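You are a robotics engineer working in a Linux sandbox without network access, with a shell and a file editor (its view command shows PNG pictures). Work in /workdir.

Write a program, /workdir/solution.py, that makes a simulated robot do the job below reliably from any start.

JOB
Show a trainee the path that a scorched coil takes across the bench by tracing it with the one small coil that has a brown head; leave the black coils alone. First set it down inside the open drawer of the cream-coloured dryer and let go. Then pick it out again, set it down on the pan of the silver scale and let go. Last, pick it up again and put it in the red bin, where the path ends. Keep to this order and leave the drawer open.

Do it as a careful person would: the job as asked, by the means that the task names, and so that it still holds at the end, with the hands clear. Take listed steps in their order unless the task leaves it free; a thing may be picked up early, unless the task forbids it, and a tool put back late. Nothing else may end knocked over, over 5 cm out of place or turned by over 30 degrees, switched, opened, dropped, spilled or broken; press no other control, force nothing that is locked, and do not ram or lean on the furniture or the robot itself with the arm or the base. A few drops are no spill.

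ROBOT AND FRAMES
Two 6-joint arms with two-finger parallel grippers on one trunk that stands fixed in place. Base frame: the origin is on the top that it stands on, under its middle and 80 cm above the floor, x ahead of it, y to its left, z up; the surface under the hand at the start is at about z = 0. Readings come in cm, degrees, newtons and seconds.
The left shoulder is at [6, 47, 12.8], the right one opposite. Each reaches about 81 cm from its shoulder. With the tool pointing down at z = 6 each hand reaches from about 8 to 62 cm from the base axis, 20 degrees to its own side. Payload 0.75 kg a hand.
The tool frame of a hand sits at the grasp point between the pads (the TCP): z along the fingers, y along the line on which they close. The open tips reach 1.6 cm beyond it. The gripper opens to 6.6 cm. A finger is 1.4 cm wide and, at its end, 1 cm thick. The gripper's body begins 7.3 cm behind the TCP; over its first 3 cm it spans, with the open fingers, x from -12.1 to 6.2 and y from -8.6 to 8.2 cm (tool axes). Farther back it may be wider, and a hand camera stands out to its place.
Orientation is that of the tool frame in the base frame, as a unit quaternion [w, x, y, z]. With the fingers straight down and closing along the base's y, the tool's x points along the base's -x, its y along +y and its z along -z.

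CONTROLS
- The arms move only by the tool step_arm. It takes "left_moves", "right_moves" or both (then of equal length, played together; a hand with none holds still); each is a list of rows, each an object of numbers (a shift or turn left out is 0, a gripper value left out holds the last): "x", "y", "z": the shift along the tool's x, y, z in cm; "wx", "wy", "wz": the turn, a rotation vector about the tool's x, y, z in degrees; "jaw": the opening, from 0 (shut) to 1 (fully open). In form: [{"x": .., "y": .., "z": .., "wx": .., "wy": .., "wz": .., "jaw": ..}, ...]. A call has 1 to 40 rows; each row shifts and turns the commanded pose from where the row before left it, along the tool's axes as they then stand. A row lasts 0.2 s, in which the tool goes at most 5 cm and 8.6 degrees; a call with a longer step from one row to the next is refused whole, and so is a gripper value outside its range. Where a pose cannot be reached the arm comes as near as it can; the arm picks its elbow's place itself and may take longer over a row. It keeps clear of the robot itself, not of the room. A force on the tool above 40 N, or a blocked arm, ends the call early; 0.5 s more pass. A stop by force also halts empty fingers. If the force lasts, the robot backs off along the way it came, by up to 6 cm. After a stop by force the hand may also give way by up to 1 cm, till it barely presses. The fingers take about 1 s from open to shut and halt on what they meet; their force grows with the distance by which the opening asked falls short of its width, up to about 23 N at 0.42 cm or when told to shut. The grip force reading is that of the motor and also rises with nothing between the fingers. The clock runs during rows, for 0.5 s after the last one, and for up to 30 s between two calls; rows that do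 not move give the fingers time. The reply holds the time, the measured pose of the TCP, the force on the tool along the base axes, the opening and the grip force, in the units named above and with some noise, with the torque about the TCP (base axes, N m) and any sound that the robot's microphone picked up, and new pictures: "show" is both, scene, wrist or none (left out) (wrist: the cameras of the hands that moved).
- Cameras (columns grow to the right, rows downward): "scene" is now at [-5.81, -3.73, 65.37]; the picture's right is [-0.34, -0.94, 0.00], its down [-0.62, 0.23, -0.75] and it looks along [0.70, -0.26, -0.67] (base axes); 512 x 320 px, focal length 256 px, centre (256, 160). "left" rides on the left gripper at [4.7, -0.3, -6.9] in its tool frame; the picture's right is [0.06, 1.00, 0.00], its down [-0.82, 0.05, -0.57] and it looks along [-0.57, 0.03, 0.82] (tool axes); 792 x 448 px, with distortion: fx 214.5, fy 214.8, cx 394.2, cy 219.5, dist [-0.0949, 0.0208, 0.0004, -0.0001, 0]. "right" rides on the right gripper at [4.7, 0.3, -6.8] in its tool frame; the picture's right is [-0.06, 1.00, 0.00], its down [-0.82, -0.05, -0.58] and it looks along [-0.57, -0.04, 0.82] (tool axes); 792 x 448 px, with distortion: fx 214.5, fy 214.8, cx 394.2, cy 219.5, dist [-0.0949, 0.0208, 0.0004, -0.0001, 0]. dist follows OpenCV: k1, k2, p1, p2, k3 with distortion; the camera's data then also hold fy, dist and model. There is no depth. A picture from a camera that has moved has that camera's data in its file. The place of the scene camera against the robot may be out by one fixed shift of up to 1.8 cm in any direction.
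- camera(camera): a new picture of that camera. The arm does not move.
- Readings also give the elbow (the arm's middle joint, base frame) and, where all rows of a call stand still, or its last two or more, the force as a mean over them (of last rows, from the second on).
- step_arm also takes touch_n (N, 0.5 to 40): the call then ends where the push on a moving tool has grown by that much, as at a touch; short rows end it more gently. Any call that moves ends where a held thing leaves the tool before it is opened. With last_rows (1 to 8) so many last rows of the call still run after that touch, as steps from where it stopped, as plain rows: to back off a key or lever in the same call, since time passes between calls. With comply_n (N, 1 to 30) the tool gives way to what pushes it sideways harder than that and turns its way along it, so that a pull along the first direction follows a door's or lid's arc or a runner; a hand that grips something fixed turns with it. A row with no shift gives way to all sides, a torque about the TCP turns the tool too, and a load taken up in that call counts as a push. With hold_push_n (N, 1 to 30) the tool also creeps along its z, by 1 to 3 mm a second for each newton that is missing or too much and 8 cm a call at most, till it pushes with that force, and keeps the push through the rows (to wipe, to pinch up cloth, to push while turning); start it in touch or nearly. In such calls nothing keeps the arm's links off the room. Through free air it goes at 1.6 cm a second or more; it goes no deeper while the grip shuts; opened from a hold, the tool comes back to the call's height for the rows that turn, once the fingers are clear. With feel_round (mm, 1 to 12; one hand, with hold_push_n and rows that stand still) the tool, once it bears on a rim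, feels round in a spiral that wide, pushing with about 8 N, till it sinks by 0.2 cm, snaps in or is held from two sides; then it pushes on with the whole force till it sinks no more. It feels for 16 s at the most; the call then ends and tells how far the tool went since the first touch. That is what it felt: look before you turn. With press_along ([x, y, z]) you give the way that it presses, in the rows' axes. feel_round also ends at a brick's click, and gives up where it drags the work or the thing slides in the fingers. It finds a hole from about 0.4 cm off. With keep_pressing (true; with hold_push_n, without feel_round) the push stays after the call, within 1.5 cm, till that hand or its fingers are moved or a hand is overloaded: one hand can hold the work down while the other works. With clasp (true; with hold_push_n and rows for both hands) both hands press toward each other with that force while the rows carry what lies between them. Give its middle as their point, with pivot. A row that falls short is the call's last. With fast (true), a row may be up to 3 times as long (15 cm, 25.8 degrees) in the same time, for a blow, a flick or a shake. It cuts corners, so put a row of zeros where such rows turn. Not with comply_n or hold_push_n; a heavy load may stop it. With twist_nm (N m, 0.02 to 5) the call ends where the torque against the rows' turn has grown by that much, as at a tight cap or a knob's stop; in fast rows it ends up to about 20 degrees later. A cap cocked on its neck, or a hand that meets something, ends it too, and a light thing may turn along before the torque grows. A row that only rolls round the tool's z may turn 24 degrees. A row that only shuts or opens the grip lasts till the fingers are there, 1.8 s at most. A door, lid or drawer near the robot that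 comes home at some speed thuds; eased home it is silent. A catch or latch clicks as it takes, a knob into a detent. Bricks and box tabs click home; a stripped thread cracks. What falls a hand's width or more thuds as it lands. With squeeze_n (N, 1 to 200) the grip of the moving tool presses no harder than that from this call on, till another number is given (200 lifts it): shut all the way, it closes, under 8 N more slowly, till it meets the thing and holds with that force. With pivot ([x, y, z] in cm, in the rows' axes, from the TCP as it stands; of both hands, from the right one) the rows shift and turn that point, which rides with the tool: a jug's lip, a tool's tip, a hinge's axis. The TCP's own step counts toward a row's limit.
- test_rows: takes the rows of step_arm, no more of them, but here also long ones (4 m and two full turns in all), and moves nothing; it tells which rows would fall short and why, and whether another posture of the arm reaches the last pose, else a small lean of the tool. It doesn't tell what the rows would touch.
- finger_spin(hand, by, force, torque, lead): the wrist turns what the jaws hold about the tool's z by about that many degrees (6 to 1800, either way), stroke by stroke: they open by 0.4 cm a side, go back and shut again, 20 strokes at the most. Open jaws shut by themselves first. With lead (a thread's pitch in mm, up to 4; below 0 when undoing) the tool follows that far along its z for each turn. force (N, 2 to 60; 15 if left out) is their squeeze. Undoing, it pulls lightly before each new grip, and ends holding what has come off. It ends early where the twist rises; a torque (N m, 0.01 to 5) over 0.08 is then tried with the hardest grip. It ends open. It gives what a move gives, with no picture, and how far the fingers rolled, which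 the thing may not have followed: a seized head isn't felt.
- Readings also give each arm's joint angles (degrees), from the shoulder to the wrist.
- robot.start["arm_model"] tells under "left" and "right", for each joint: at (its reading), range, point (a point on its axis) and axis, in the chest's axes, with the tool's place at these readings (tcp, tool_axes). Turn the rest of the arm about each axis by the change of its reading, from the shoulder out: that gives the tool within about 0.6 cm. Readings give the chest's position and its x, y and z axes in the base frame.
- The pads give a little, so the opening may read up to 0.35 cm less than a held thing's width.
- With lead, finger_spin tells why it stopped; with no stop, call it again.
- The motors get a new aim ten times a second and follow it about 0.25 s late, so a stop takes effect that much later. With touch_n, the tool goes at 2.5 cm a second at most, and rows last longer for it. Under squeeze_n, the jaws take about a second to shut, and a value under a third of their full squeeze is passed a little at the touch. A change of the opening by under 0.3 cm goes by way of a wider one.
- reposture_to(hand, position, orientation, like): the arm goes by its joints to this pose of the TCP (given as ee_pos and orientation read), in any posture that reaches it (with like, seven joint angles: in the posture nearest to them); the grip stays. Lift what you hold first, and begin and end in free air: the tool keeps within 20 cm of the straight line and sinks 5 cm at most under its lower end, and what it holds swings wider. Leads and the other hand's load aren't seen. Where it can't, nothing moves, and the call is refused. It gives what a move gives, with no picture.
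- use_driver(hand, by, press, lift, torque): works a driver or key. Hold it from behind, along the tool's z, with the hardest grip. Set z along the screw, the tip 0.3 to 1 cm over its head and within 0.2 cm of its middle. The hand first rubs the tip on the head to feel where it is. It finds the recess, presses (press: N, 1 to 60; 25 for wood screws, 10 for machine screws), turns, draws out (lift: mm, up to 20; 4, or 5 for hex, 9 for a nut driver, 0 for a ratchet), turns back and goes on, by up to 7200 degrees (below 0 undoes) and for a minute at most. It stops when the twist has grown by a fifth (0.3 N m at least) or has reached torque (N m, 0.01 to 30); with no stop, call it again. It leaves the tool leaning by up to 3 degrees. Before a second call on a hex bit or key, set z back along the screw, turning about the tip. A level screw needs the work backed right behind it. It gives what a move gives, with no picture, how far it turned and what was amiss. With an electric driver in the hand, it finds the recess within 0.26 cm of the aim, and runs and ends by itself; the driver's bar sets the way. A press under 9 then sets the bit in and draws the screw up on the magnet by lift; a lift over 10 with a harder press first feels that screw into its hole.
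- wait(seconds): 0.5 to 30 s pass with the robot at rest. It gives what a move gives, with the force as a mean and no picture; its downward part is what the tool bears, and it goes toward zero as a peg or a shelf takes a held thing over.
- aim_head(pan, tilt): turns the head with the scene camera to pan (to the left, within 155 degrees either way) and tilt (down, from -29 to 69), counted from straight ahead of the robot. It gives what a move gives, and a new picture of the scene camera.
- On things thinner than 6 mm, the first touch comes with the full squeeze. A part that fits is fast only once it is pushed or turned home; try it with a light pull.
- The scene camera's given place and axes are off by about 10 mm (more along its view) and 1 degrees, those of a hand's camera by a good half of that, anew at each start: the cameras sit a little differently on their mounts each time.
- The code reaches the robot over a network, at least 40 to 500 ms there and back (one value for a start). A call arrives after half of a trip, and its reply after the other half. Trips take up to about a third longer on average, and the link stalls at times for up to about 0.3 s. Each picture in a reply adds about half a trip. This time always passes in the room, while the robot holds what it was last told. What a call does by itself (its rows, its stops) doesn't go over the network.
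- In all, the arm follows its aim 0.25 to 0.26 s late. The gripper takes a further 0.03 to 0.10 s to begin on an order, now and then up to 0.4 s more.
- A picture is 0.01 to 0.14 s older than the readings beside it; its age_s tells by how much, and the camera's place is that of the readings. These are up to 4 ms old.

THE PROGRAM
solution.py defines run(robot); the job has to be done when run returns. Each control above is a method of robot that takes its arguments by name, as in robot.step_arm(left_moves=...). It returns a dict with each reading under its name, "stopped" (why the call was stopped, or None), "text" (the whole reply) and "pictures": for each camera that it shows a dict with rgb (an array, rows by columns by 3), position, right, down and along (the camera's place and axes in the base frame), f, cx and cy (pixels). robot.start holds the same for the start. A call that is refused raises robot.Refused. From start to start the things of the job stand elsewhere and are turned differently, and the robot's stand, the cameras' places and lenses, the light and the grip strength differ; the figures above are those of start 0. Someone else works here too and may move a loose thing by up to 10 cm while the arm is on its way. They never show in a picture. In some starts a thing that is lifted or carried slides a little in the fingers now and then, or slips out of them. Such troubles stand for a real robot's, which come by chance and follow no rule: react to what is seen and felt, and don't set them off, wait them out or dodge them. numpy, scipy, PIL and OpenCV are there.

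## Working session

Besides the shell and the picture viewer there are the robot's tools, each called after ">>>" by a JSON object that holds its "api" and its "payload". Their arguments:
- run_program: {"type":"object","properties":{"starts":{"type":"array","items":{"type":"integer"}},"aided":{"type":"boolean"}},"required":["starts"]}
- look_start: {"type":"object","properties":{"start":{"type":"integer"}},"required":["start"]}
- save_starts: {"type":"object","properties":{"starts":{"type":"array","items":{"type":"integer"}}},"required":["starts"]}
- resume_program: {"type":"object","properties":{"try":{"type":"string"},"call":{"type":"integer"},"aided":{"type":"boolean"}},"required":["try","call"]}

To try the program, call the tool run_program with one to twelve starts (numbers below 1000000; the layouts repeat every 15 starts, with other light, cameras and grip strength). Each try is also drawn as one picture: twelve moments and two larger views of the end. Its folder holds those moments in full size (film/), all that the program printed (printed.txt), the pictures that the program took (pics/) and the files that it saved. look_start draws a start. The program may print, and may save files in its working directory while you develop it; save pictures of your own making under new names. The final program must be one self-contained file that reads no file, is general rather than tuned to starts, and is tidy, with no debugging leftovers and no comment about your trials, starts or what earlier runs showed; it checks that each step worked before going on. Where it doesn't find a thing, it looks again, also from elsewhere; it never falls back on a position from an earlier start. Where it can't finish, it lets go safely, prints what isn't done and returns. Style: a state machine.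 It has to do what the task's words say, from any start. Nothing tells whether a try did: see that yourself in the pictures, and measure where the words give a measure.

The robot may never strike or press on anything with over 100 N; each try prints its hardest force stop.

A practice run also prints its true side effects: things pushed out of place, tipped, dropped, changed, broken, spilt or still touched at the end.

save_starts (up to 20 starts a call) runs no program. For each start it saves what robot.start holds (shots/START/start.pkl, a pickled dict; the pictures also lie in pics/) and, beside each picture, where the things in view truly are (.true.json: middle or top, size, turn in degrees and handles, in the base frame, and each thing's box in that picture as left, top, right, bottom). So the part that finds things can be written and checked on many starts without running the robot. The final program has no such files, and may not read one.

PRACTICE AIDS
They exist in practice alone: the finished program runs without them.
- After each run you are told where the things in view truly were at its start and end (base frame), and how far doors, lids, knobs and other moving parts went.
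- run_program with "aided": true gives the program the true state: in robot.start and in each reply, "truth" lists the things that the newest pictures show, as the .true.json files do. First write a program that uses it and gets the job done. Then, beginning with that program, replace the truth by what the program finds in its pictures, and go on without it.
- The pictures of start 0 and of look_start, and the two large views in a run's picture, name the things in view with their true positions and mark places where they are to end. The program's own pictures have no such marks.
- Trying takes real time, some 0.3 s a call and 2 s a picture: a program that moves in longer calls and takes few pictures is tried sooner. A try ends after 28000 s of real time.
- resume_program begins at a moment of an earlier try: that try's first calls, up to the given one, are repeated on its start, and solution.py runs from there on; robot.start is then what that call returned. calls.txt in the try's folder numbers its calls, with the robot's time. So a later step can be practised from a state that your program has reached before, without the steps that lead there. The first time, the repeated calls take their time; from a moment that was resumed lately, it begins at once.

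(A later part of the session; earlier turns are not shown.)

```bash
cd /workdir && cat dev/p1_core.py; cat dev/p9_dev.py dev/hook_faults.py dev/ev.py mk.sh; ls . runs 2>/dev/null | head -100
```

```text
"""Trace the path of the brown-headed coil: dryer drawer, scale, red bin.

Lengths are in cm and angles in degrees, in the robot's base frame unless stated.
Things are found by fitting their known outlines to the edges in the pictures.
"""
from collections import Counter
from contextlib import suppress
from copy import copy
from dataclasses import dataclass, replace
from itertools import product

import cv2
import numpy as np
from scipy.spatial.transform import Rotation

X, Y, Z = np.eye(3)
FLAT = X + Y
RANDOM = np.random.default_rng(0)


# ---------------------------------------------------------------- geometry

def rotation(vector):
    """Matrices of rotation vectors, for any leading shape."""
    vector = np.asarray(vector, float)
    matrices = Rotation.from_rotvec(vector.reshape(-1, 3), degrees=True).as_matrix()
    return matrices.reshape(vector.shape + (3,))


def turn(axis, angle):
    return rotation(np.multiply.outer(np.array(angle, float), axis))


def rotation_vector(matrix):
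    return Rotation.from_matrix(matrix).as_rotvec(degrees=True)


def heading(vector):
    return np.degrees(np.arctan2(vector[..., 1], vector[..., 0]))


def wrap(angle):
    return (angle + 180) % 360 - 180


def length(vector):
    return np.linalg.norm(vector, axis=-1)


def unit(vector):
    return vector / (length(vector)[..., None] + 1e-9)


def dot(a, b):
    return (a * b).sum(-1)


def angle_between(a, b):
    return np.degrees(np.arctan2(length(np.cross(a, b)), dot(a, b)))


def swing(a, b):
    """The shortest rotation vector that takes direction a to direction b."""
    return unit(np.cross(a, b)) * angle_between(a, b)[..., None]


def grid(*ranges):
    return np.stack(np.meshgrid(*ranges, indexing="ij"), -1).reshape(-1, len(ranges))


@dataclass(frozen=True)
class Pose:
    """A frame, or a stack of frames; the columns of axes are its x, y and z."""
    origin: np.ndarray
    axes: np.ndarray

    def __matmul__(self, other):
        origin = self.origin + (self.axes @ other.origin[..., None])[..., 0]
        return Pose(origin, self.axes @ other.axes)

    def __getitem__(self, index):
        return Pose(self.origin[index], self.axes[index])

    def inverse(self):
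        axes = self.axes.swapaxes(-1, -2)
        return Pose(-(axes @ self.origin[..., None])[..., 0], axes)

    def place(self, points):
        """Points of this frame in the outer frame."""
        points = np.asarray(points, float)
        origin = self.origin if points.ndim == 1 else self.origin[..., None, :]
        return points @ self.axes.swapaxes(-1, -2) + origin

    def local(self, points):
        return self.inverse().place(points)

    def moved(self, shift):
        return Pose(self.origin + shift, self.axes)

    def nudged(self, steps):
        """Shifted by steps[:3] and turned about its origin by steps[3:]."""
        return Pose(self.origin + steps[..., :3], rotation(steps[..., 3:]) @ self.axes)


ORIGIN = Pose(np.zeros(3), np.eye(3))


def level_pose(x, y, yaw):
    return Pose(np.stack([x, y, np.zeros_like(x)], -1), turn(Z, yaw))


def levelled(pose):
    return Pose(pose.origin, turn(Z, heading(pose.axes[:, 0])))


def climb(score, start, spread, rounds, count=160):
    """Maximise score by an evolution strategy; spread is a square root of its covariance."""
    mean = np.asarray(start, float)
    for _ in range(rounds):
        trials = mean + RANDOM.standard_normal((count, len(mean))) @ spread.T
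        trials[0] = mean
        best = trials[np.argsort(score(trials))[-count // 8:]]
        covariance = 0.75 * (best - mean).T @ (best - mean) / len(best) + 0.25 * spread @ spread.T
        spread = np.linalg.cholesky(covariance + 1e-10 * np.eye(len(mean)))
        mean = best.mean(0)
    return mean, spread


# ---------------------------------------------------------------- outlines
# An outline is an array with one row for each short piece of edge: its middle, its
# run, the normals of the two faces that meet there, the colour channel in which it
# shows, how surely the inside is higher (up to 1) or lower (down to -1) in that channel,
# and a weight. A piece counts where just one of its two faces looks at the camera.

SHADE, BROWN, RED, GREEN = range(4)


def edge(start, end, front, back, channel, contrast, spacing, weight=1.0):
    start, end = np.asarray(start, float), np.asarray(end, float)
    count = max(1, round(length(end - start) / spacing))
    run = (end - start) / count
    return np.array([[*(start + (i + 0.5) * run), *run, *front, *back, channel, contrast, weight]
                     for i in range(count)])


def mark(corners, height, *look):
    """The rim of a figure on a top face; corners run anticlockwise."""
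    corners = [(x, y, height) for x, y in corners]
    return np.vstack([edge(a, b, Z, 0 * Z, *look)
                      for a, b in zip(corners, corners[1:] + corners[:1])])


def prism(corners, low, high, *look):
    """The silhouette of an upright convex prism; corners run anticlockwise."""
    corners = np.array([(x, y, 0.0) for x, y in corners])
    ends = np.roll(corners, -1, 0)
    sides = np.cross(ends - corners, Z)
    pieces = []
    for a, b, side, before in zip(corners, ends, sides, np.roll(sides, 1, 0)):
        pieces += [edge(a + high * Z, b + high * Z, Z, side, *look),
                   edge(a + low * Z, b + low * Z, side, -Z, *look),
                   edge(a + low * Z, a + high * Z, before, side, *look)]
    return np.vstack(pieces)


def rectangle(x0, x1, y0, y1, cut=0.0):
    """Corners of a rectangle, with each of them cut off if cut is given."""
    if not cut:
        return [(x0, y0), (x1, y0), (x1, y1), (x0, y1)]
    return [(x0 + cut, y0), (x1 - cut, y0), (x1, y0 + cut), (x1, y1 - cut),
            (x1 - cut, y1), (x0 + cut, y1), (x0, y1 - cut), (x0, y0 + cut)]


def oval(x, y, half_x, half_y, count=8):
    angles = np.arange(count) * 2 * np.pi / count
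    return list(zip(x + half_x * np.cos(angles), y + half_y * np.sin(angles)))


def set_at(outline, pose):
    vectors = outline[:, :12].reshape(-1, 4, 3) @ pose.axes.T
    vectors[:, 0] += pose.origin
    return np.hstack([vectors.reshape(-1, 12), outline[:, 12:]])


# ---------------------------------------------------------------- pictures

class View:
    """A picture with its camera (x right, y down, z along the view)."""

    def __init__(self, picture):
        self.camera = Pose(np.array(picture["position"], float),
                           np.array([picture["right"], picture["down"], picture["along"]]).T)
        self.pivot, self.sway, self.unseen, self.range = self.camera.origin, 1.0, 0.3, np.inf
        self.focal = np.array([picture["f"], picture.get("fy", picture["f"])], np.float32)
        self.centre = np.array([picture["cx"], picture["cy"]], np.float32) - 0.5
        self.bend = [float(k) for k in picture.get("dist", (0, 0))[:2]]
        self.channels = self.split_colours(picture["rgb"])
        self.slopes = [self.slope(channel) for channel in self.channels]
        self.clear = np.ones(picture["rgb"].shape[:2], np.float32)

    @staticmethod
    def split_colours(rgb):
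        light = np.log(rgb.astype(np.float32) + 6)
        redder, greener = light[..., 0] - light[..., 1], light[..., 1] - light[..., 2]
        grey = (rgb.mean(-1) > 60) & (np.abs(redder) < 0.3) & (np.abs(greener) < 0.3)
        redder -= np.median(redder[grey])
        greener -= np.median(greener[grey])
        brown = np.clip(np.minimum(redder, 2.2 * greener), 0, 0.5)
        brown *= np.clip((1.0 - redder) / 0.2, 0, 1)
        red = np.clip(redder - np.maximum(greener, 0) - 0.15, 0, 0.6)
        green = np.clip(np.minimum(greener - redder, 0.1 - 2 * redder), -0.15, 0.7)
        return [np.log(rgb.max(-1).astype(np.float32) + 12), brown, red, green]

    @staticmethod
    def slope(channel):
        soft = cv2.GaussianBlur(channel, (0, 0), 0.6)
        return np.dstack([cv2.Scharr(soft, -1, 1, 0), cv2.Scharr(soft, -1, 0, 1)]) / 32

    def pixel(self, seen):
        """Pixels of points given in the camera's frame."""
        flat = np.clip(seen[..., :2] / np.maximum(seen[..., 2:], 0.1), -4, 4)
        square = flat[..., :1] ** 2 + flat[..., 1:] ** 2
        return flat * (1 + square * (self.bend[0] + square * self.bend[1])) * self.focal + self.centre

    def project(self, points):
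        return self.pixel(self.camera.local(points))

    def ray(self, pixels):
        """Directions through pixels, scaled to unit depth."""
        bent = flat = (np.asarray(pixels, float) - self.centre) / self.focal
        for _ in range(12):
            square = (flat ** 2).sum(-1, keepdims=True)
            flat = bent / (1 + square * (self.bend[0] + square * self.bend[1]))
        return np.concatenate([flat, np.ones_like(flat[..., :1])], -1) @ self.camera.axes.T

    def at_height(self, pixel, height):
        ray = self.ray(pixel)
        return self.camera.origin + ray * (height - self.camera.origin[2]) / min(ray[2], -1e-3)

    def match(self, outline, poses, slack=0.0, unseen=None):
        """How well the picture's edges follow the outline at each of a stack of poses.

        The result runs up to 1. Edges may lie slack pixels off; parts that are hidden
        or outside the picture count as unseen.
        """
        unseen = self.unseen if unseen is None else unseen
        seen = self.camera.inverse() @ poses
        eye = seen.inverse().origin
        middle, run, front, back = outline[:, :12].reshape(-1, 4, 3).swapaxes(0, 1)
        side = ((eye @ front.T > (front * middle).sum(1)).astype(np.float32)
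                - (eye @ back.T > (back * middle).sum(1)))
        start = self.pixel(seen.place(middle - run / 2).astype(np.float32))
        end = self.pixel(seen.place(middle + run / 2).astype(np.float32))
        pixels, along = (start + end) / 2, end - start
        size = np.hypot(along[..., 0], along[..., 1]) + 1e-6
        inward = np.dstack([along[..., 1], -along[..., 0]]) * (side / size)[..., None]
        weight = np.minimum(size, 12) * np.abs(side) * outline[:, 14]
        strength = np.full(size.shape, -1.0, np.float32)
        for channel in np.unique(outline[:, 12]).astype(int):
            rows = outline[:, 12] == channel
            normal, contrast = inward[:, rows], outline[rows, 13].astype(np.float32)
            for offset in np.linspace(-slack, slack, 1 + 2 * int(np.ceil(slack / 1.5))):
                slope = sample(self.slopes[channel], pixels[:, rows] + float(offset) * normal)
                across = slope[..., 0] * normal[..., 0] + slope[..., 1] * normal[..., 1]
                astray = slope[..., 0] * normal[..., 1] - slope[..., 1] * normal[..., 0]
                rise = np.abs(across) + 0.85 * np.minimum(across * contrast, 0)
                value = (rise - 0.7 * np.abs(astray)) / (np.abs(across) + np.abs(astray) + 0.04)
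                strength[:, rows] = np.maximum(strength[:, rows], value)
        clear = sample(self.clear, pixels)
        return (weight * (clear * strength + (1 - clear) * unseen)).sum(1) / (weight.sum(1) + 1e-6)

    def support(self, outline, pose):
        """The match of just the visible part of an outline, lowered where that part is small."""
        blind, seeing = (self.match(outline, pose[None], unseen=value)[0] for value in (0, 1))
        return blind / (1.05 - (seeing - blind))


def sample(image, pixels):
    return cv2.remap(image, np.ascontiguousarray(pixels, np.float32), None, cv2.INTER_LINEAR)


def fit(view, outline, pose, doubt, slacks=(3, 1.5, 0), rounds=7, sway=None):
    """Refine a pose in a view; return it and its match.

    doubt is how far it may be off along and about x, y and z; sway is how far the
    camera may be turned about its pivot.
    """
    sway = view.sway if sway is None else sway
    lever = np.radians(np.cross(np.eye(3), pose.origin - view.pivot))
    play = sway * np.hstack([lever, np.eye(3)])
    scale = np.linalg.cholesky(np.diag(np.square(doubt)) + play.T @ play).T

    def match(steps, slack):
        return view.match(outline, pose.nudged(steps @ scale), slack)

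    best, spread = np.zeros(6), np.eye(6)
    for slack in slacks:
        best, spread = climb(lambda steps: match(steps, slack) - 0.004 * (steps ** 2).sum(1),
                             best, spread, rounds if slack else 2 * rounds)
        spread = 1.3 * spread
    return pose.nudged(best @ scale), float(match(best[None], 0)[0])


# ---- development wrapper
import pickle, time as _time
np.set_printoptions(precision=1, suppress=True, linewidth=170)
_EV = []
def _f(p):
    return f"{p.origin} yaw {heading(p.axes[:,0]):.0f} tilt {angle_between(p.axes[:,2],Z):.0f}"
def _truth(job):
    for t in job.arm.reply.get('truth', []):
        if t['name'] == 'coil part' and t['centre'][2] < 25 and t['centre'][1] < 30: return f"TRUE {t['centre']} {t['yaw']} {t.get('tilt')}"
    return ''
def _rec(job, what, **kw):
    r = job.arm.reply
    _EV.append(dict(what=what, reply=r, offsets=job.arm.offsets.copy(), mount=(job.camera.mount.origin, job.camera.mount.axes),
        bench={k.name: (p.origin, p.axes) for k, p in job.bench.poses.items()}, **kw))
_LOG = []
def say(*a):
    _LOG.append(' '.join(str(x) for x in a))
def _wrap():
    for name in 'clear_view park survey find_coil check approach grasp carry set_down lost recover finish give_up'.split():
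        def make(f, name):
            def g(self):
                say(f"== {name} leg {self.leg} t {self.arm.reply['time']} call {_N[0]} stance {stance_of(self.arm.tool,SIDE)} op {self.arm.opening} {_truth(self)}")
                _SEQ.append(name); _JOB[:] = [self]
                return f(self)
            g.__name__ = name
            return g
        setattr(Job, name, make(getattr(Job, name), name))
    G = globals()
    def spy(name, show):
        f = G[name]
        def g(*a, **k):
            r = f(*a, **k); show(r, *a, **k); return r
        G[name] = g
    def coil(r, view, bench, parts, slack, known=None):
        say(f'  search_coil #{len(_EV)}', [f"{m:.2f}" for _, m in r], _f(r[0][0]) if r else '', r[0][0].place(COIL_MIDDLE+[0,0,.7]) if r else '', _truth(_JOB[0]) if slack > 2 else '')
        if slack > 2: _rec(_JOB[0], 'coil', known=known and (known.origin, known.axes), fits=[(p.origin, p.axes, m) for p, m in r])
    spy('search_coil', coil)
    spy('search', lambda r, view, kind: say('  search', kind.name, f"{r[1]:.2f}", r[0] and _f(r[0])))
    spy('choose_vantage', lambda r, *a: say('  vantage', stance_of(r, SIDE)))
    def hold(r, bench, coil, station, misses):
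        p, c = choose_placing(bench, station, r[0])
        say('  hold', r[0].grip.width, f"{r[0].opening:.1f} cost {r[1]:.1f}", stance_of(coil @ r[0].coil.inverse(), SIDE), f"-> {c:.1f} tilt {angle_between(p.axes[:,2],Z):.0f}", stance_of(bench.poses[station] @ p @ r[0].coil.inverse(), SIDE))
    spy('choose_hold', hold)
    def near(r, view, kind, before):
        job = _JOB[0]
        say(f"  locate #{len(_EV)} {kind.name} {r[1]:.2f} sup {view.support(kind.outline,r[0]):.2f} {_f(r[0])} lean {swing(r[0].axes[:,2],Z)} was {_f(before)} offsets {job.arm.offsets}")
        _rec(job, 'locate', station=kind.name, fit=(r[0].origin, r[0].axes, r[1]))
    spy('search_near', near)
    def held(p, view, hold):
        job = _JOB[0]; b = hold.coil
        say(f"  held #{len(_EV)} {p[1]:.2f} {p[0].origin} was {b.origin} turn {rotation_vector(p[0].axes @ b.axes.T)} now {_f(job.arm.tool @ p[0])} old {_f(job.arm.tool @ b)}", _truth(job))
        _rec(job, 'held', known=(b.origin, b.axes), fit=(p[0].origin, p[0].axes, p[1]))
    spy('search_held', held)
    st = Arm.step
    def step(self, rows, **o):
        c = self.command; _N[0] += 1
        try: st(self, rows, **o)
        finally: say(f"      step n={len(rows)} t {self.reply['time']} at {np.round(self.reading.origin,2).tolist()} err {np.round(self.reading.origin-c.origin,2).tolist()} rot {rotation_vector(self.reading.axes@c.axes.T)} F {self.reply[self.side+'_contact_force']} op {self.opening}", self.reply['stopped'] or '', [(k, v) for k, v in self.reply.items() if 'sound' in k or 'heard' in k or 'reach' in k or k not in _KEYS and _KEYS.add(k) is None and _N[0] > 8] or '')
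    Arm.step = step
_SEQ, _JOB, _N, _KEYS = [], [], [0], set()
_wrap()
def _hook(job): pass
#HOOK
def run(robot):
    t0 = _time.time(); job = Job(robot); heads = []
    aim = robot.aim_head
    class Proxy:
        def __getattr__(s, k): return getattr(robot, k)
        def aim_head(s, **k):
            _N[0] += 1; r = aim(**k); heads.append(r); return r
    job.robot = Proxy(); _hook(job)
    try: job.run()
    finally:
        print(' '.join(s[:4] for s in _SEQ), f"| {job.arm.reply['time']} s, real {_time.time()-t0:.0f}")
        open('trace.txt', 'w').write('\n'.join(_LOG))
        pickle.dump(dict(start=robot.start, heads=heads, events=_EV), open('log.pkl', 'wb'))
def _hook(job):
    rng = np.random.default_rng(int(job.robot.start['pictures']['scene']['rgb'].sum()) + SALT)
    drops = {leg: rng.uniform(0.05, 0.98) for leg in rng.choice(3, DROPS, replace=False).tolist()}
    print('HOOK drops', {k: round(v, 2) for k, v in drops.items()})
    def shift(p, yaw):
        a = rng.uniform(0, 6.3); d = rng.uniform(6, 10)
        return p.nudged(np.array([d*np.cos(a), d*np.sin(a), 0, 0, 0, rng.uniform(-yaw, yaw)]))
    sv = Job.survey
    def survey(self):
        first = self.surveys == 0; r = sv(self)
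        if first and SHIFT:
            self.leads = [shift(l, 40) for l in self.leads]
            for k in STATIONS[1:]:
                if k in self.bench.poses and rng.random() < 0.7:
                    old = self.bench.poses[k]; self.bench.poses[k] = shift(old, 20)
                    say('HOOK shifted', k.name, self.bench.poses[k].origin - old.origin)
        return r
    Job.survey = survey
    tr, st = Arm.travel, Arm.step; plan = {}
    def travel(self, stances, pace=1.0):
        plan.clear()
        if _SEQ[-1] == 'carry' and job.leg in drops:
            c = pose_of(np.array(stances), SIDE); plan['row'] = int(drops.pop(job.leg) * strides(c[:-1], c[1:]).sum() * 1.57 / pace)
        try: tr(self, stances, pace)
        finally: plan.clear()
    def step(self, rows, **o):
        if 'row' in plan:
            k = plan['row']
            if k < len(rows):
                plan.clear(); rows = [dict(r) for r in rows[:k+2]]; rows[k]['jaw'] = 0.3
                st(self, rows, **o); st(self, [{'jaw': 0}]); self.command = self.reading
                say('HOOK dropped at', self.tool.origin); raise Halted('hook slip')
            plan['row'] -= len(rows)
        st(self, rows, **o)
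    Arm.travel, Arm.step = travel, step
import sys,time;sys.path.insert(0,'/workdir/dev')
from vis import *
from all import *
from util import tile
np.set_printoptions(precision=1,suppress=True,linewidth=170)
KINDS={k.name:k for k in (*STATIONS,*OBSTACLES,ROBOT)}
class R: pass
COIL_OUTLINE=np.vstack(COIL_CLOSE_UP)
def load(run): return pickle.load(open(glob.glob(f'/workdir/runs/{run}*/log.pkl')[0] if '_' not in run else f'/workdir/runs/{run}/log.pkl','rb'))
def setup(e):
    r=R();r.start=e['reply'];arm=Arm(r,'right');arm.offsets=e['offsets'] if 'offsets' in e else np.linalg.lstsq(joint_axes(arm.reading,'right'),rotation_vector(e['tilt']),rcond=None)[0]
    cam=HandCamera.__new__(HandCamera);cam.arm=arm;cam.mount=Pose(*e['mount'])
    v=View(e['reply']['pictures']['right']);v.camera=cam.mount;cam.hide_fingers(v,arm.opening)
    v.camera,v.pivot,v.sway,v.range=arm.tool@cam.mount,arm.tool.origin,3.,38.
    cam.view=v;B=Bench();B.poses.update({KINDS[k]:Pose(*p) for k,p in e['bench'].items()})
    return arm,cam,v,B,e['reply']['pictures']['right']['rgb']
def show(e,k=1,gain=1):
    arm,cam,v,B,rgb=setup(e);rgb=np.uint8(np.clip(rgb*float(gain),0,255));im=None;t=e['what']
    if e['what']=='coil':
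        for i,f in enumerate(e['fits'][:1]): im=draw(v,rgb,COIL_OUTLINE,Pose(*f[:2]),k,im)
        t+=' '+' '.join(f'{f[2]:.2f}' for f in e['fits'])
    elif e['what']=='held':
        im=draw(v,rgb,COIL_OUTLINE,arm.tool@Pose(*e['fit'][:2]),k);t+=f" {e['fit'][2]:.2f}"
    else:
        im=draw(v,rgb,KINDS[e['station']].outline,Pose(*e['fit'][:2]),k);t+=f" {e['fit'][2]:.2f}"
    if im is None: im=cv2.resize(rgb[:,:,::-1],None,fx=k,fy=k)
    return label(im,f"t{e['reply']['time']} "+t)
if __name__=='__main__':
    L=load(sys.argv[1]);E=L['events']
    if len(sys.argv)==2:
        for i,e in enumerate(E): print(i,e['what'],e['reply']['time'])
    else:
        idx=[int(a) for a in sys.argv[2:]]
        tile([show(E[i]) for i in idx],2,'m1')
#!/bin/bash
# ./mk.sh -> dev/all.py only; ./mk.sh dev -> solution with wrapper; ./mk.sh faults 'SALT=..' -> with fault hook; ./mk.sh final -> clean solution
cd /workdir/dev && cat p1_core.py p2_things.py p3_arm.py p4_find.py p5_plan.py p6_job.py > all.py
[ "$1" = dev ] && cat all.py p9_dev.py > ../solution.py
[ "$1" = faults ] && { cat all.py p9_dev.py ${3:-hook_faults.py}; echo "$2"; } > ../solution.py
[ "$1" = final ] && cp all.py ../solution.py
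true
.:
coil.txt
dev
mk.sh
pics
runs
shots
show_truth.py
solution.py
start0
t1.py
t10.py
t11.py
t12.py
t13.py
t14.py
t15.py
t16.py
t17.py
t18.py
t19.py
t2.py
t20.py
t21.py
t22.py
t23.py
t24.py
t25.py
t26.py
t27.py
t28.py
t29.py
t3.py
t30.py
t31.py
t32.py
t33.py
t34.py
t35.py
t36.py
t37.py
t4.py
t5.py
t6.py
t7.py
t8.py
t9.py

runs:
003_start0
004_start0
005_start0
006_start11
006_start3
006_start5
006_start7
006_start9
007_start15
007_start16
007_start17
007_start19
007_start21
007_start23
007_start25
007_start27
007_start28
008_start0
009_start0
009_start1
009_start10
009_start2
009_start3
009_start4
009_start5
009_start9
010_start0
010_start11
010_start12
010_start13
010_start2
010_start31
010_start33
010_start35
010_start4
010_start6
010_start7
010_start8
011_start8
012_start105
012_start106
012_start107
012_start108
012_start109
012_start110
012_start111
012_start112
012_start113
012_start114
012_start115
012_start117
```

```bash
cd /workdir && ./mk.sh final && for s in 124 129; do echo "=== $s"; grep -v "step n=" runs/013_start$s/trace.txt | cut -c1-230 | head -90; done
```

```text
=== 124
== clear_view leg 0 t 0.0 call 0 stance [ 20.   22.9  36.8 -20.1  -0.1   0.4] op 6.64 TRUE [8.0, -16.7, 3.4] 132.0 0
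== survey leg 0 t 11.0 call 4 stance [ -0.   34.7  41.6  -0.2   0.3 -44.4] op 6.64 TRUE [8.0, -16.7, 3.4] 132.0 0
  search dryer's drawer 0.63 [ 36.8 -33.4   1.3] yaw 1 tilt 1
  search dryer's drawer 0.63 [ 36.8 -32.6   0.9] yaw -0 tilt 1
  search scale 0.65 [34.6 -9.6  0.8] yaw -0 tilt 1
  search scale 0.52 [34.6 -9.1  0.6] yaw -1 tilt 1
  search red bin 0.71 [ 9.6 18.3  0.1] yaw -21 tilt 0
  search red bin 0.70 [ 9.9 19.4 -0.2] yaw 159 tilt 0
  search green bin 0.78 [48.8 16.6  0. ] yaw -90 tilt 1
  search green bin 0.78 [48.9 17.2  0.1] yaw -90 tilt 0
  search press 0.54 [35.8 34.5  0.3] yaw 180 tilt 1
  search press 0.56 [30.4 35.2  0.9] yaw 0 tilt 1
  search_coil #0 ['0.50'] [  8.1 -14.5   5.3] yaw 132 tilt 1 [  9.4 -15.9   3.3] 
  search_coil #0 ['0.51', '0.51'] [  7.9 -13.7   5.5] yaw 136 tilt 1 [  9.3 -15.1   3.5] 
HOOK shifted scale [-3.6 -4.8  0. ]
== find_coil leg 0 t 11.0 call 6 stance [ -0.   34.7  41.6  -0.2   0.3 -44.4] op 6.64 TRUE [8.0, -16.7, 3.4] 132.0 0
  hold 0.6 3.8 cost 2.2 [ 90.3  41.1   6.3 -28.9 -19.3 -35. ] -> 0.6 tilt 0 [ 25.2  34.4  10.6  20.8  14.2 -37.4]
  vantage [ 94.7  32.7  15.7 -33.2 -21.9 -33.5]
  search_coil #0 []   TRUE [8.0, -16.7, 3.4] 132.0 0
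  vantage [ 83.5  31.8  15.7  17.9  12.3 -38.1]
  search_coil #1 ['0.47', '0.43', '0.31'] [  6.1 -14.6   5.2] yaw -51 tilt 4 [  4.8 -13.1   3.3] TRUE [8.0, -16.7, 3.4] 132.0 0
== check leg 0 t 45.8 call 10 stance [ 83.3  32.   15.5  18.4  12.  -37.7] op 6.64 TRUE [8.0, -16.7, 3.4] 132.0 0
== approach leg 0 t 45.8 call 10 stance [ 83.3  32.   15.5  18.4  12.  -37.7] op 6.64 TRUE [8.0, -16.7, 3.4] 132.0 0
  hold 0.6 3.8 cost 0.5 [ 90.1  32.2   6.5 -51.  -15.5 -12.6] -> 0.0 tilt 0 [ 20.6  33.1  10.8  -4.6  -1.6 -19.9]
  search_coil #2 ['0.59'] [  6.5 -15.4   5.4] yaw 131 tilt 1 [  7.7 -16.8   3.3] TRUE [8.0, -16.7, 3.4] 132.0 0
== approach leg 0 t 62.4 call 14 stance [ 89.7  32.1  17.7 -50.7 -12.4 -10.8] op 3.77 TRUE [8.0, -16.7, 3.4] 132.0 0
  hold 0.6 3.8 cost 0.5 [ 89.5  31.4   6.5 -48.4 -14.9 -13.3] -> 0.0 tilt 0 [ 27.1  33.2  10.8   3.8   1.3 -20. ]
  search_coil #3 ['0.57'] [  6.5 -15.3   5.2] yaw 131 tilt 2 [  7.8 -16.8   3.2] TRUE [8.0, -16.7, 3.4] 132.0 0
  search_coil #4 ['0.60'] [  6.6 -15.4   5.2] yaw 131 tilt 1 [  7.9 -16.8   3.2] TRUE [8.0, -16.7, 3.4] 132.0 0
  search_coil #5 ['0.61', '0.38'] [  6.8 -15.3   5.1] yaw 131 tilt 1 [  8.  -16.8   3.1] TRUE [8.0, -16.7, 3.4] 132.0 0
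== grasp leg 0 t 77.5 call 21 stance [ 89.3  31.5   8.4 -48.3 -13.8 -13.9] op 3.77 TRUE [8.0, -16.7, 3.4] 132.0 0
  search_coil #6 ['0.66', '0.39'] [  6.8 -15.3   5.2] yaw 130 tilt 2 [  8.1 -16.8   3.1] TRUE [8.0, -16.7, 3.4] 132.0 0
== carry leg 0 t 100.3 call 33 stance [ 89.   31.1  11.  -48.1 -13.6 -11.3] op 0.57 TRUE [8.1, -17.1, 8.3] 133.0 2
  vantage [ 22.1  27.2  25.1   8.8   3.  -19.5]
  held #7 0.35 [ 0.1 -0.   1.1] was [0.1 0.  1.2] turn [ 0.1 -1.9 -0.1] now [ 31.1 -36.7  24. ] yaw 121 tilt 2 old [ 31.1 -36.7  23.9] yaw 121 tilt 0 TRUE [32.1, -38.8, 22.1] 122.0 3
  locate #8 dryer's drawer 0.46 sup 0.54 [ 35.  -32.7  -0.1] yaw -2 tilt 3 lean [-2.5 -1.   0. ] was [ 36.8 -33.4   1.3] yaw 1 tilt 0 offsets [0. 0. 0. 0. 0.]
== set_down leg 0 t 108.4 call 37 stance [ 22.1  26.9  25.1  11.6   1.5 -19.1] op 0.57 TRUE [32.1, -38.8, 22.1] 122.0 3
  held #9 0.36 [ 0. -0.  1.] was [0.1 0.  1.2] turn [-0.1 -1.5  0.4] now [ 34.3 -31.7  14.8] yaw 120 tilt 2 old [ 34.3 -31.7  14.7] yaw 121 tilt 0 TRUE [35.1, -33.6, 12.8] 120.0 0
  locate #10 dryer's drawer 0.39 sup 0.54 [ 35.4 -33.8   0.1] yaw 2 tilt 0 lean [-0.1 -0.   0. ] was [ 35.2 -33.4  -0.1] yaw 0 tilt 0 offsets [ 1.  -0.  -1.8  0.  -1.6]
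== find_coil leg 0 t 143.1 call 54 stance [ 27.7  31.4  13.9   3.3   1.3 -17.7] op 3.15 TRUE [35.4, -33.8, 6.4] 121.0 0
  hold 0.6 3.8 cost 0.0 [ 27.6  31.9   9.5   3.8   1.6 -24.9] -> 0.0 tilt 0 [ 27.7  31.6   9.6   3.5   1.5 -25. ]
  vantage [ 23.1  28.8  21.2   7.9   2.7 -17.5]
  search_coil #11 ['0.62', '0.61', '0.27'] [ 34.6 -31.7   8.2] yaw 120 tilt 1 [ 35.7 -33.4   6.3] TRUE [35.4, -33.8, 6.4] 121.0 0
== check leg 0 t 149.6 call 56 stance [ 23.4  28.8  20.4   7.6   2.7 -16.3] op 3.15 TRUE [35.4, -33.8, 6.4] 121.0 0
  locate #12 dryer's drawer 0.47 sup 0.60 [ 35.3 -33.6  -0. ] yaw 0 tilt 0 lean [-0.3  0.2  0. ] was [ 35.3 -33.8   0.1] yaw 1 tilt 0 offsets [ 0.6 -0.  -1.9  0.1 -1.4]
== approach leg 1 t 149.6 call 56 stance [ 23.4  28.8  20.4   7.9   2.8 -16.2] op 3.15 TRUE [35.4, -33.8, 6.4] 121.0 0
  hold 0.6 3.8 cost 0.0 [ 28.1  32.1   9.5   1.7   0.7 -25. ] -> 0.0 tilt 0 [ 55.2  40.8   9.   -3.6  -1.6 -25. ]
  search_coil #13 ['0.63'] [ 34.6 -32.1   8.5] yaw 122 tilt 0 [ 35.6 -33.7   6.5] TRUE [35.4, -33.8, 6.4] 121.0 0
  search_coil #14 ['0.66', '0.66', '0.42'] [ 34.7 -32.    8.4] yaw 122 tilt 0 [ 35.7 -33.7   6.4] TRUE [35.4, -33.8, 6.4] 121.0 0
  search_coil #15 ['0.67', '0.67', '0.41'] [ 34.7 -32.    8.5] yaw 123 tilt 0 [ 35.7 -33.7   6.4] TRUE [35.4, -33.8, 6.4] 121.0 0
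== grasp leg 1 t 171.8 call 63 stance [ 27.6  32.   11.7   5.    2.3 -24.3] op 3.79 TRUE [35.4, -33.8, 6.4] 121.0 0
  search_coil #16 ['0.67', '0.34'] [ 34.8 -32.    8.4] yaw 122 tilt 0 [ 35.8 -33.7   6.4] TRUE [35.4, -33.8, 6.4] 121.0 0
== carry leg 1 t 193.8 call 75 stance [ 27.6  31.7  14.2   4.4   2.3 -22.9] op 0.57 TRUE [35.1, -34.0, 11.1] 121.0 2
  vantage [ 55.1  31.4  22.7  -3.4  -1.5 -25.2]
HOOK dropped at [ 24.7 -21.4  22.4]
== recover leg 1 t 199.3 call 78 stance [ 53.9  31.7  22.4  -2.9  -1.6 -24. ] op 0.0 TRUE [30.1, -24.5, 5.5] -167.0 49
== lost leg 1 t 200.6 call 79 stance [ 53.9  31.7  22.4  -2.9  -1.6 -24. ] op 0.0 TRUE [30.1, -24.5, 5.5] -167.0 49
== find_coil leg 1 t 204.8 call 81 stance [ 53.9  31.4  28.   -3.5  -1.8 -24.1] op 3.22 TRUE [30.1, -24.5, 5.5] -167.0 49
  hold 1.8 5.0 cost 3.4 [ 54.7  31.4   8.  -54.7 -24.5 -17.4] -> 0.1 tilt 0 [ 52.   42.5   8.8 -15.3  -7.9 -28.9]
  vantage [ 66.2  25.4  18.9 -46.2 -21.6 -20.8]
  search_coil #17 []   TRUE [30.1, -24.5, 5.5] -167.0 49
  vantage [  69.1   32.1   18.9 -109.1  -28.3    9.8]
  search_coil #18 []   TRUE [30.1, -24.5, 5.5] -167.0 49
  hold 0.6 3.8 cost 0.0 [ 27.5  32.    9.5   4.2   1.8 -24.9] -> 0.0 tilt 0 [ 55.2  40.8   9.   -3.6  -1.6 -25. ]
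  vantage [ 22.6  27.1  20.6   9.1   3.9 -24.7]
  search_coil #19 ['0.41'] [ 28.8 -20.4   1.7] yaw -169 tilt 86 [ 31.1 -22.    1.6] TRUE [30.1, -24.5, 5.5] -167.0 49
  vantage [ 30.2  28.   20.6 -38.6 -15.6 -19.5]
  search_coil #20 []   TRUE [30.1, -24.5, 5.5] -167.0 49
== park leg 1 t 232.1 call 89 stance [ 30.1  27.6  20.6 -38.6 -14.8 -20.3] op 3.22 TRUE [30.1, -24.5, 5.5] -167.0 49
== survey leg 1 t 237.4 call 90 stance [-26.2  34.8  41.4   0.4   2.2 -44.3] op 3.22 TRUE [30.1, -24.5, 5.5] -167.0 49
  search dryer's drawer 0.63 [ 36.9 -33.5   1.2] yaw 1 tilt 1
  search dryer's drawer 0.61 [ 37.1 -33.    0.5] yaw 1 tilt 2
  search dryer's drawer 0.64 [ 36.9 -33.8   0.9] yaw 1 tilt 1
  search dryer's drawer 0.60 [ 36.8 -32.8   0.9] yaw -1 tilt 1
  search dryer's drawer 0.28 [61.1 -1.1 -0.1] yaw -2 tilt 1
  search scale 0.65 [34.7 -9.5  0.8] yaw -0 tilt 1
  search scale 0.51 [34.3 -8.9  1. ] yaw -0 tilt 1
  search scale 0.70 [ 34.5 -10.2   0.5] yaw -0 tilt 1
  search scale 0.61 [34.4 -9.2  0.6] yaw 0 tilt 1
  search scale 0.54 [33.7 -8.4  1. ] yaw -0 tilt 1
  search red bin 0.71 [ 9.7 18.3 -0. ] yaw -21 tilt 0
  search red bin 0.70 [ 9.9 19.5 -0.3] yaw -21 tilt 0
  search red bin 0.39 [ 9.  17.5  0.7] yaw -19 tilt 2
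  search red bin 0.42 [10.4 19.8 -1.9] yaw 156 tilt 3
  search red bin 0.73 [ 9.5 19.6 -0.1] yaw -21 tilt 0
  search green bin 0.79 [48.5 16.6  0.3] yaw -90 tilt 1
  search green bin 0.78 [49.  17.3 -0. ] yaw -90 tilt 0
  search green bin 0.51 [47.8 15.7 -0. ] yaw 92 tilt 0
  search green bin 0.78 [48.5 16.7  0.2] yaw 91 tilt 1
  search green bin 0.79 [48.1 17.4  0.5] yaw -90 tilt 0
=== 129
== clear_view leg 0 t 0.0 call 0 stance [ 16.4  22.8  30.3 -16.4   0.1   0.4] op 6.62 TRUE [32.3, -26.1, 3.4] -121.0 0
== survey leg 0 t 4.8 call 2 stance [ -0.2  34.5  41.9   0.1   0.3 -44.7] op 6.62 TRUE [32.3, -26.1, 3.4] -121.0 0
  search dryer's drawer 0.61 [ 33.3 -48.8  -0.7] yaw -0 tilt 0
  search dryer's drawer 0.51 [ 33.2 -48.9  -0.8] yaw -1 tilt 0
  search scale 0.55 [ 57.3 -25.4  -0.1] yaw -1 tilt 0
  search scale 0.54 [ 57.2 -25.7  -0.2] yaw -0 tilt 0
  search red bin 0.73 [55.4  3.4 -0.1] yaw 6 tilt 1
  search red bin 0.74 [55.2  3.3 -0.3] yaw 8 tilt 0
  search green bin 0.53 [72.6 -0.3 -0.8] yaw 88 tilt 1
  search green bin 0.53 [73.9 -0.5 -1.7] yaw -91 tilt 2
  search press 0.55 [28.3 18.3 -0.4] yaw -0 tilt 1
  search press 0.60 [28.3 18.2 -0.8] yaw -1 tilt 1
  search_coil #0 ['0.65', '0.64', '0.60', '0.31'] [ 29.5 -27.3   5.2] yaw -117 tilt 3 [ 30.4 -25.5   3.3] 
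  search_coil #0 ['0.65', '0.47', '0.41'] [ 29.2 -27.4   5.4] yaw -117 tilt 2 [ 30.1 -25.6   3.4] 
HOOK shifted scale [3.4 8.1 0. ]
HOOK shifted red bin [ 5.3 -5.8  0. ]
== find_coil leg 0 t 4.8 call 4 stance [ -0.2  34.5  41.9   0.1   0.3 -44.7] op 6.62 TRUE [32.3, -26.1, 3.4] -121.0 0
  hold 0.6 3.8 cost 0.9 [50.  27.6  6.5 70.3 14.1 -5.1] -> 0.1 tilt 0 [  0.4  27.1   8.8  -0.9  -0.2 -15. ]
  vantage [44.5 27.8 18.4 55.8 12.4 -8.4]
  search_coil #0 ['0.48'] [ 30.4 -26.3   5.4] yaw -125 tilt 4 [ 31.4 -24.6   3.5] TRUE [32.3, -26.1, 3.4] -121.0 0
== check leg 0 t 33.7 call 6 stance [44.  27.8 18.7 55.9 11.8 -8.9] op 6.62 TRUE [32.3, -26.1, 3.4] -121.0 0
== approach leg 0 t 33.7 call 6 stance [44.  27.8 18.7 55.9 11.8 -8.9] op 6.62 TRUE [32.3, -26.1, 3.4] -121.0 0
  hold 0.6 3.8 cost 1.0 [ 40.7  31.9   6.5 -75.3 -14.5  -3.8] -> 0.1 tilt 0 [ -7.8  27.3   8.8   7.3   1.9 -14.9]
  search_coil #1 ['0.53'] [ 30.3 -27.2   5.2] yaw -126 tilt 5 [ 31.4 -25.5   3.3] TRUE [32.3, -26.1, 3.4] -121.0 0
  search_coil #2 ['0.56'] [ 30.5 -27.5   5.4] yaw -127 tilt 5 [ 31.6 -25.8   3.4] TRUE [32.3, -26.1, 3.4] -121.0 0
  search_coil #3 ['0.53', '0.53', '0.34', '0.34'] [ 30.4 -27.6   5.5] yaw -127 tilt 4 [ 31.6 -25.9   3.5] TRUE [32.3, -26.1, 3.4] -121.0 0
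== grasp leg 0 t 56.9 call 14 stance [ 39.2  31.1   8.5 -75.6 -10.2  -4.9] op 3.8 TRUE [32.3, -26.1, 3.4] -121.0 0
  search_coil #4 ['0.57', '0.57', '0.35', '0.32'] [ 30.7 -27.9   5.2] yaw -127 tilt 5 [ 31.8 -26.2   3.3] TRUE [32.3, -26.1, 3.4] -121.0 0
== carry leg 0 t 78.8 call 26 stance [ 38.7  30.9  11.2 -75.9 -10.8  -2.5] op 0.59 TRUE [32.1, -26.4, 8.2] -122.0 3
  vantage [ -4.4  22.3  23.6   3.9   1.1 -15.5]
  held #5 0.37 [-0.3  0.   1.5] was [-0.   0.   1.2] turn [ 0.2 -0.4  0.1] now [ 28.9 -48.7  21.7] yaw -90 tilt 1 old [ 28.6 -48.7  21.8] yaw -90 tilt 1 TRUE [28.2, -47.5, 19.7] -87.0 6
  locate #6 dryer's drawer 0.44 sup 0.59 [ 36.1 -46.8   0.2] yaw -4 tilt 5 lean [-5.   1.2  0. ] was [ 33.3 -48.8  -0.7] yaw -0 tilt 0 offsets [0. 0. 0. 0. 0.]
== set_down leg 0 t 83.3 call 28 stance [ -4.4  22.3  23.    7.6  -2.3 -13.6] op 0.59 TRUE [28.2, -47.5, 19.7] -87.0 6
  held #7 0.39 [-0.2 -0.   1.2] was [-0.   0.   1.2] turn [-0.2 -1.2  0.1] now [ 35.9 -50.   14.7] yaw -91 tilt 2 old [ 35.7 -50.   14.6] yaw -91 tilt 0 TRUE [35.5, -48.2, 12.5] -90.0 1
  locate #8 dryer's drawer 0.38 sup 0.53 [ 35.8 -48.5   0.4] yaw -1 tilt 1 lean [ 1.1 -0.3  0. ] was [ 35.6 -48.1  -0. ] yaw -1 tilt 0 offsets [ 1.2  0.3 -3.9  0.4 -2.1]
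== find_coil leg 0 t 118.7 call 45 stance [ -6.6  29.3  14.2   5.    1.1 -13.5] op 3.2 TRUE [35.8, -48.4, 6.4] -89.0 0
  hold 0.6 3.8 cost 0.0 [ -6.6  29.9   9.5   5.8   2.  -19.9] -> 0.0 tilt 0 [ -6.5  29.7   9.9   5.4   1.9 -19.9]
  vantage [ -2.9  27.5  21.4   1.4   0.2 -13.6]
  search_coil #9 ['0.64'] [ 36.3 -49.7   8.3] yaw -89 tilt 3 [ 36.2 -47.7   6.4] TRUE [35.8, -48.4, 6.4] -89.0 0
== check leg 0 t 126.1 call 47 stance [ -2.6  27.7  20.7   1.    0.4 -12.3] op 3.2 TRUE [35.8, -48.4, 6.4] -89.0 0
  locate #10 dryer's drawer 0.48 sup 0.69 [ 35.4 -48.1   0.1] yaw -1 tilt 2 lean [-1.8  0.4  0. ] was [ 35.8 -48.4   0.4] yaw -1 tilt 0 offsets [ 1.3  0.2 -3.4  0.4 -1.9]
== approach leg 1 t 126.1 call 47 stance [ -2.6  27.7  20.7   1.1  -0.3 -12.2] op 3.2 TRUE [35.8, -48.4, 6.4] -89.0 0
  hold 0.6 3.8 cost 0.1 [ -5.3  30.    9.4   6.    3.1 -29.8] -> 0.3 tilt 0 [ 26.7  61.9   8.1   2.8   1.5 -30. ]
  search_coil #11 ['0.63'] [ 36.3 -50.5   8.8] yaw -91 tilt 1 [ 36.3 -48.5   6.8] TRUE [35.8, -48.4, 6.4] -89.0 0
  search_coil #12 ['0.64', '0.44', '0.41', '0.36'] [ 36.2 -50.6   8.7] yaw -91 tilt 1 [ 36.2 -48.6   6.8] TRUE [35.8, -48.4, 6.4] -89.0 0
  search_coil #13 ['0.68', '0.39'] [ 36.1 -50.8   8.8] yaw -91 tilt 1 [ 36.1 -48.8   6.9] TRUE [35.8, -48.4, 6.4] -89.0 0
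== grasp leg 1 t 152.3 call 55 stance [ -6.9  30.1  11.9   6.    4.3 -29.6] op 3.78 TRUE [35.8, -48.4, 6.4] -89.0 0
  search_coil #14 ['0.66', '0.64', '0.39', '0.31'] [ 36.1 -50.9   8.8] yaw -91 tilt 1 [ 36.1 -49.    6.8] TRUE [35.8, -48.4, 6.4] -89.0 0
== carry leg 1 t 175.1 call 67 stance [ -7.2  29.6  14.7   5.6   3.4 -28.2] op 0.59 TRUE [35.4, -48.6, 11.2] -90.0 2
  vantage [ 28.8  50.8  21.2   0.7   0.3 -29.3]
HOOK dropped at [ 47.2 -24.3  21. ]
== recover leg 1 t 182.7 call 71 stance [ 28.8  47.   21.    0.6   0.5 -28.9] op 0.02 TRUE [38.5, -30.8, 0.7] -26.0 84
== lost leg 1 t 184.1 call 72 stance [ 28.8  47.1  21.    0.6   0.4 -29.1] op 0.02 TRUE [38.5, -30.8, 0.7] -26.0 84
== find_coil leg 1 t 188.2 call 74 stance [ 28.7  47.2  26.7  -0.   -0.3 -28.6] op 3.19 TRUE [38.5, -30.8, 0.7] -26.0 84
  hold 0.6 3.8 cost 0.9 [ 28.4  46.9   6.5  61.6  22.  -11.9] -> 0.4 tilt 0 [ 26.7  62.    8.2   2.8   1.2 -25. ]
  vantage [ 25.   41.3  17.6  45.   17.7 -17.7]
  search_coil #15 []   TRUE [38.5, -30.8, 0.7] -26.0 84
  vantage [22.9 44.7 17.6 87.1 25.  -1.3]
  search_coil #16 ['0.57'] [ 39.4 -32.6   1.4] yaw -29 tilt 86 [ 38.6 -29.9   1.2] TRUE [38.5, -30.8, 0.7] -26.0 84
== check leg 1 t 202.4 call 80 stance [22.8 45.1 18.3 88.1 24.8 -1.6] op 3.19 TRUE [38.5, -30.8, 0.7] -26.0 84
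== approach leg 1 t 202.4 call 80 stance [22.8 45.1 18.3 88.1 24.8 -1.6] op 3.19 TRUE [38.5, -30.8, 0.7] -26.0 84
  hold 0.6 3.8 cost 4.4 [  23.5   36.5    1.6 -142.2  -21.5   27.6] -> 2.7 tilt 84 [ 30.8  64.3   3.3  13.7   8.3 -34. ]
  search_coil #17 ['0.51'] [ 38.7 -33.3   0.8] yaw -28 tilt 84 [ 37.9 -30.6   0.6] TRUE [38.5, -30.8, 0.7] -26.0 84
  search_coil #18 ['0.49'] [ 38.5 -33.4   0.7] yaw -27 tilt 82 [ 37.7 -30.8   0.4] TRUE [38.5, -30.8, 0.7] -26.0 84
  search_coil #19 ['0.49'] [ 38.5 -33.5   0.8] yaw -28 tilt 83 [ 37.8 -30.8   0.6] TRUE [38.5, -30.8, 0.7] -26.0 84
== grasp leg 1 t 233.8 call 92 stance [  22.9   35.5    3.4 -139.6  -24.3   27.8] op 3.8 TRUE [38.5, -30.8, 0.7] -26.0 84
  search_coil #20 ['0.47'] [ 38.6 -33.5   0.8] yaw -25 tilt 85 [ 37.7 -30.8   0.6] TRUE [38.5, -30.8, 0.7] -26.0 84
== carry leg 1 t 256.7 call 104 stance [  22.6   34.8    5.9 -140.6  -22.9   30.7] op 0.56 TRUE [38.0, -31.1, 5.2] -28.0 83
  vantage [ 25.1  49.   19.7  19.4  12.2 -34.8]
  held #21 0.44 [ 0.4 -0.1  1. ] was [ 0.4 -0.   0.7] turn [ 2.1  3.4 -0.1] now [ 51.1 -25.9  17.7] yaw 134 tilt 89 old [ 50.9 -26.   18. ] yaw 135 tilt 86 TRUE [50.6, -28.4, 17.0] 136.0 87
  locate #22 scale 0.33 sup 0.33 [ 60.1 -25.3   0.5] yaw 1 tilt 2 lean [ 1.4 -1.1  0. ] was [ 60.8 -17.3  -0.1] yaw 14 tilt 0 offsets [ 1.3  0.3 -4.1  0.5 -1.8]
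  vantage [ 34.5  48.5  19.  -29.4 -18.2 -36. ]
  held #23 0.38 [ 0.5 -0.   1. ] was [ 0.4 -0.1  1. ] turn [-0.6 -0.2 -1. ] now [ 46.8 -19.4  18.1] yaw 96 tilt 83 old [ 46.9 -19.4  18.1] yaw 94 tilt 84 TRUE [45.0, -21.0, 18.1] 96.0 81
  locate #24 scale 0.29 sup 0.28 [ 70.7 -29.2   0.1] yaw -0 tilt 5 lean [ 4.9 -1.9  0. ] was [ 60.8 -17.3  -0.1] yaw 14 tilt 0 offsets [ 1.3  0.3 -4.1  0.5 -1.8]
  vantage [ 17.1  54.9  19.   68.   38.1 -13.5]
  held #25 0.41 [ 0.1 -0.   1.1] was [ 0.4 -0.1  1. ] turn [  0.7 -16.7  -0.4] now [ 58.7 -30.4  18.4] yaw 174 tilt 68 old [ 58.8 -30.6  18.2] yaw 175 tilt 85 TRUE [60.1, -32.5, 16.6] 177.0 77
  locate #26 scale 0.37 sup 0.36 [ 72.2 -15.4   0.7] yaw -6 tilt 1 lean [ 0.3  0.8 -0. ] was [ 60.8 -17.3  -0.1] yaw 14 tilt 0 offsets [ 1.3  0.3 -4.1  0.5 -1.8]
  vantage [ 35.3  56.   22.  -65.2 -20.4 -12.3]
  held #27 0.43 [ 0.5 -0.   0.9] was [ 0.1 -0.   1.1] turn [ 1.8 -2.4 -0.4] now [ 51.9 -14.4  21.1] yaw 59 tilt 82 old [ 52.2 -14.6  21.1] yaw 60 tilt 84 TRUE [49.1, -14.9, 20.8] 61.0 82
  locate #28 scale 0.30 sup 0.28 [ 59.3 -25.5  -0.2] yaw -1 tilt 4 lean [-1.6 -3.9  0. ] was [ 60.8 -17.3  -0.1] yaw 14 tilt 0 offsets [ 1.3  0.3 -4.1  0.5 -1.8]
== park leg 1 t 306.7 call 118 stance [ 35.3  56.3  22.1 -65.1 -20.6 -12.5] op 0.56 TRUE [49.1, -14.9, 20.8] 61.0 82
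== survey leg 1 t 315.8 call 119 stance [-25.   35.7  41.6  -0.1   1.1 -44.1] op 0.56 
  search dryer's drawer 0.60 [ 33.  -48.4  -0.4] yaw -1 tilt 0
  search dryer's drawer 0.52 [ 33.  -48.9  -0.6] yaw -0 tilt 0
  search dryer's drawer 0.63 [ 33.3 -48.5  -0.4] yaw -1 tilt 0
  search dryer's drawer 0.60 [ 33.3 -48.5  -0.7] yaw -1 tilt 0
  search dryer's drawer 0.30 [57.3 41.5 -0.7] yaw 176 tilt 2
  search scale 0.55 [ 57.3 -25.5  -0.2] yaw -1 tilt 0
  search scale 0.55 [ 57.4 -25.6  -0.4] yaw -1 tilt 0
  search scale 0.55 [ 57.6 -25.3  -0.2] yaw -1 tilt 1
```

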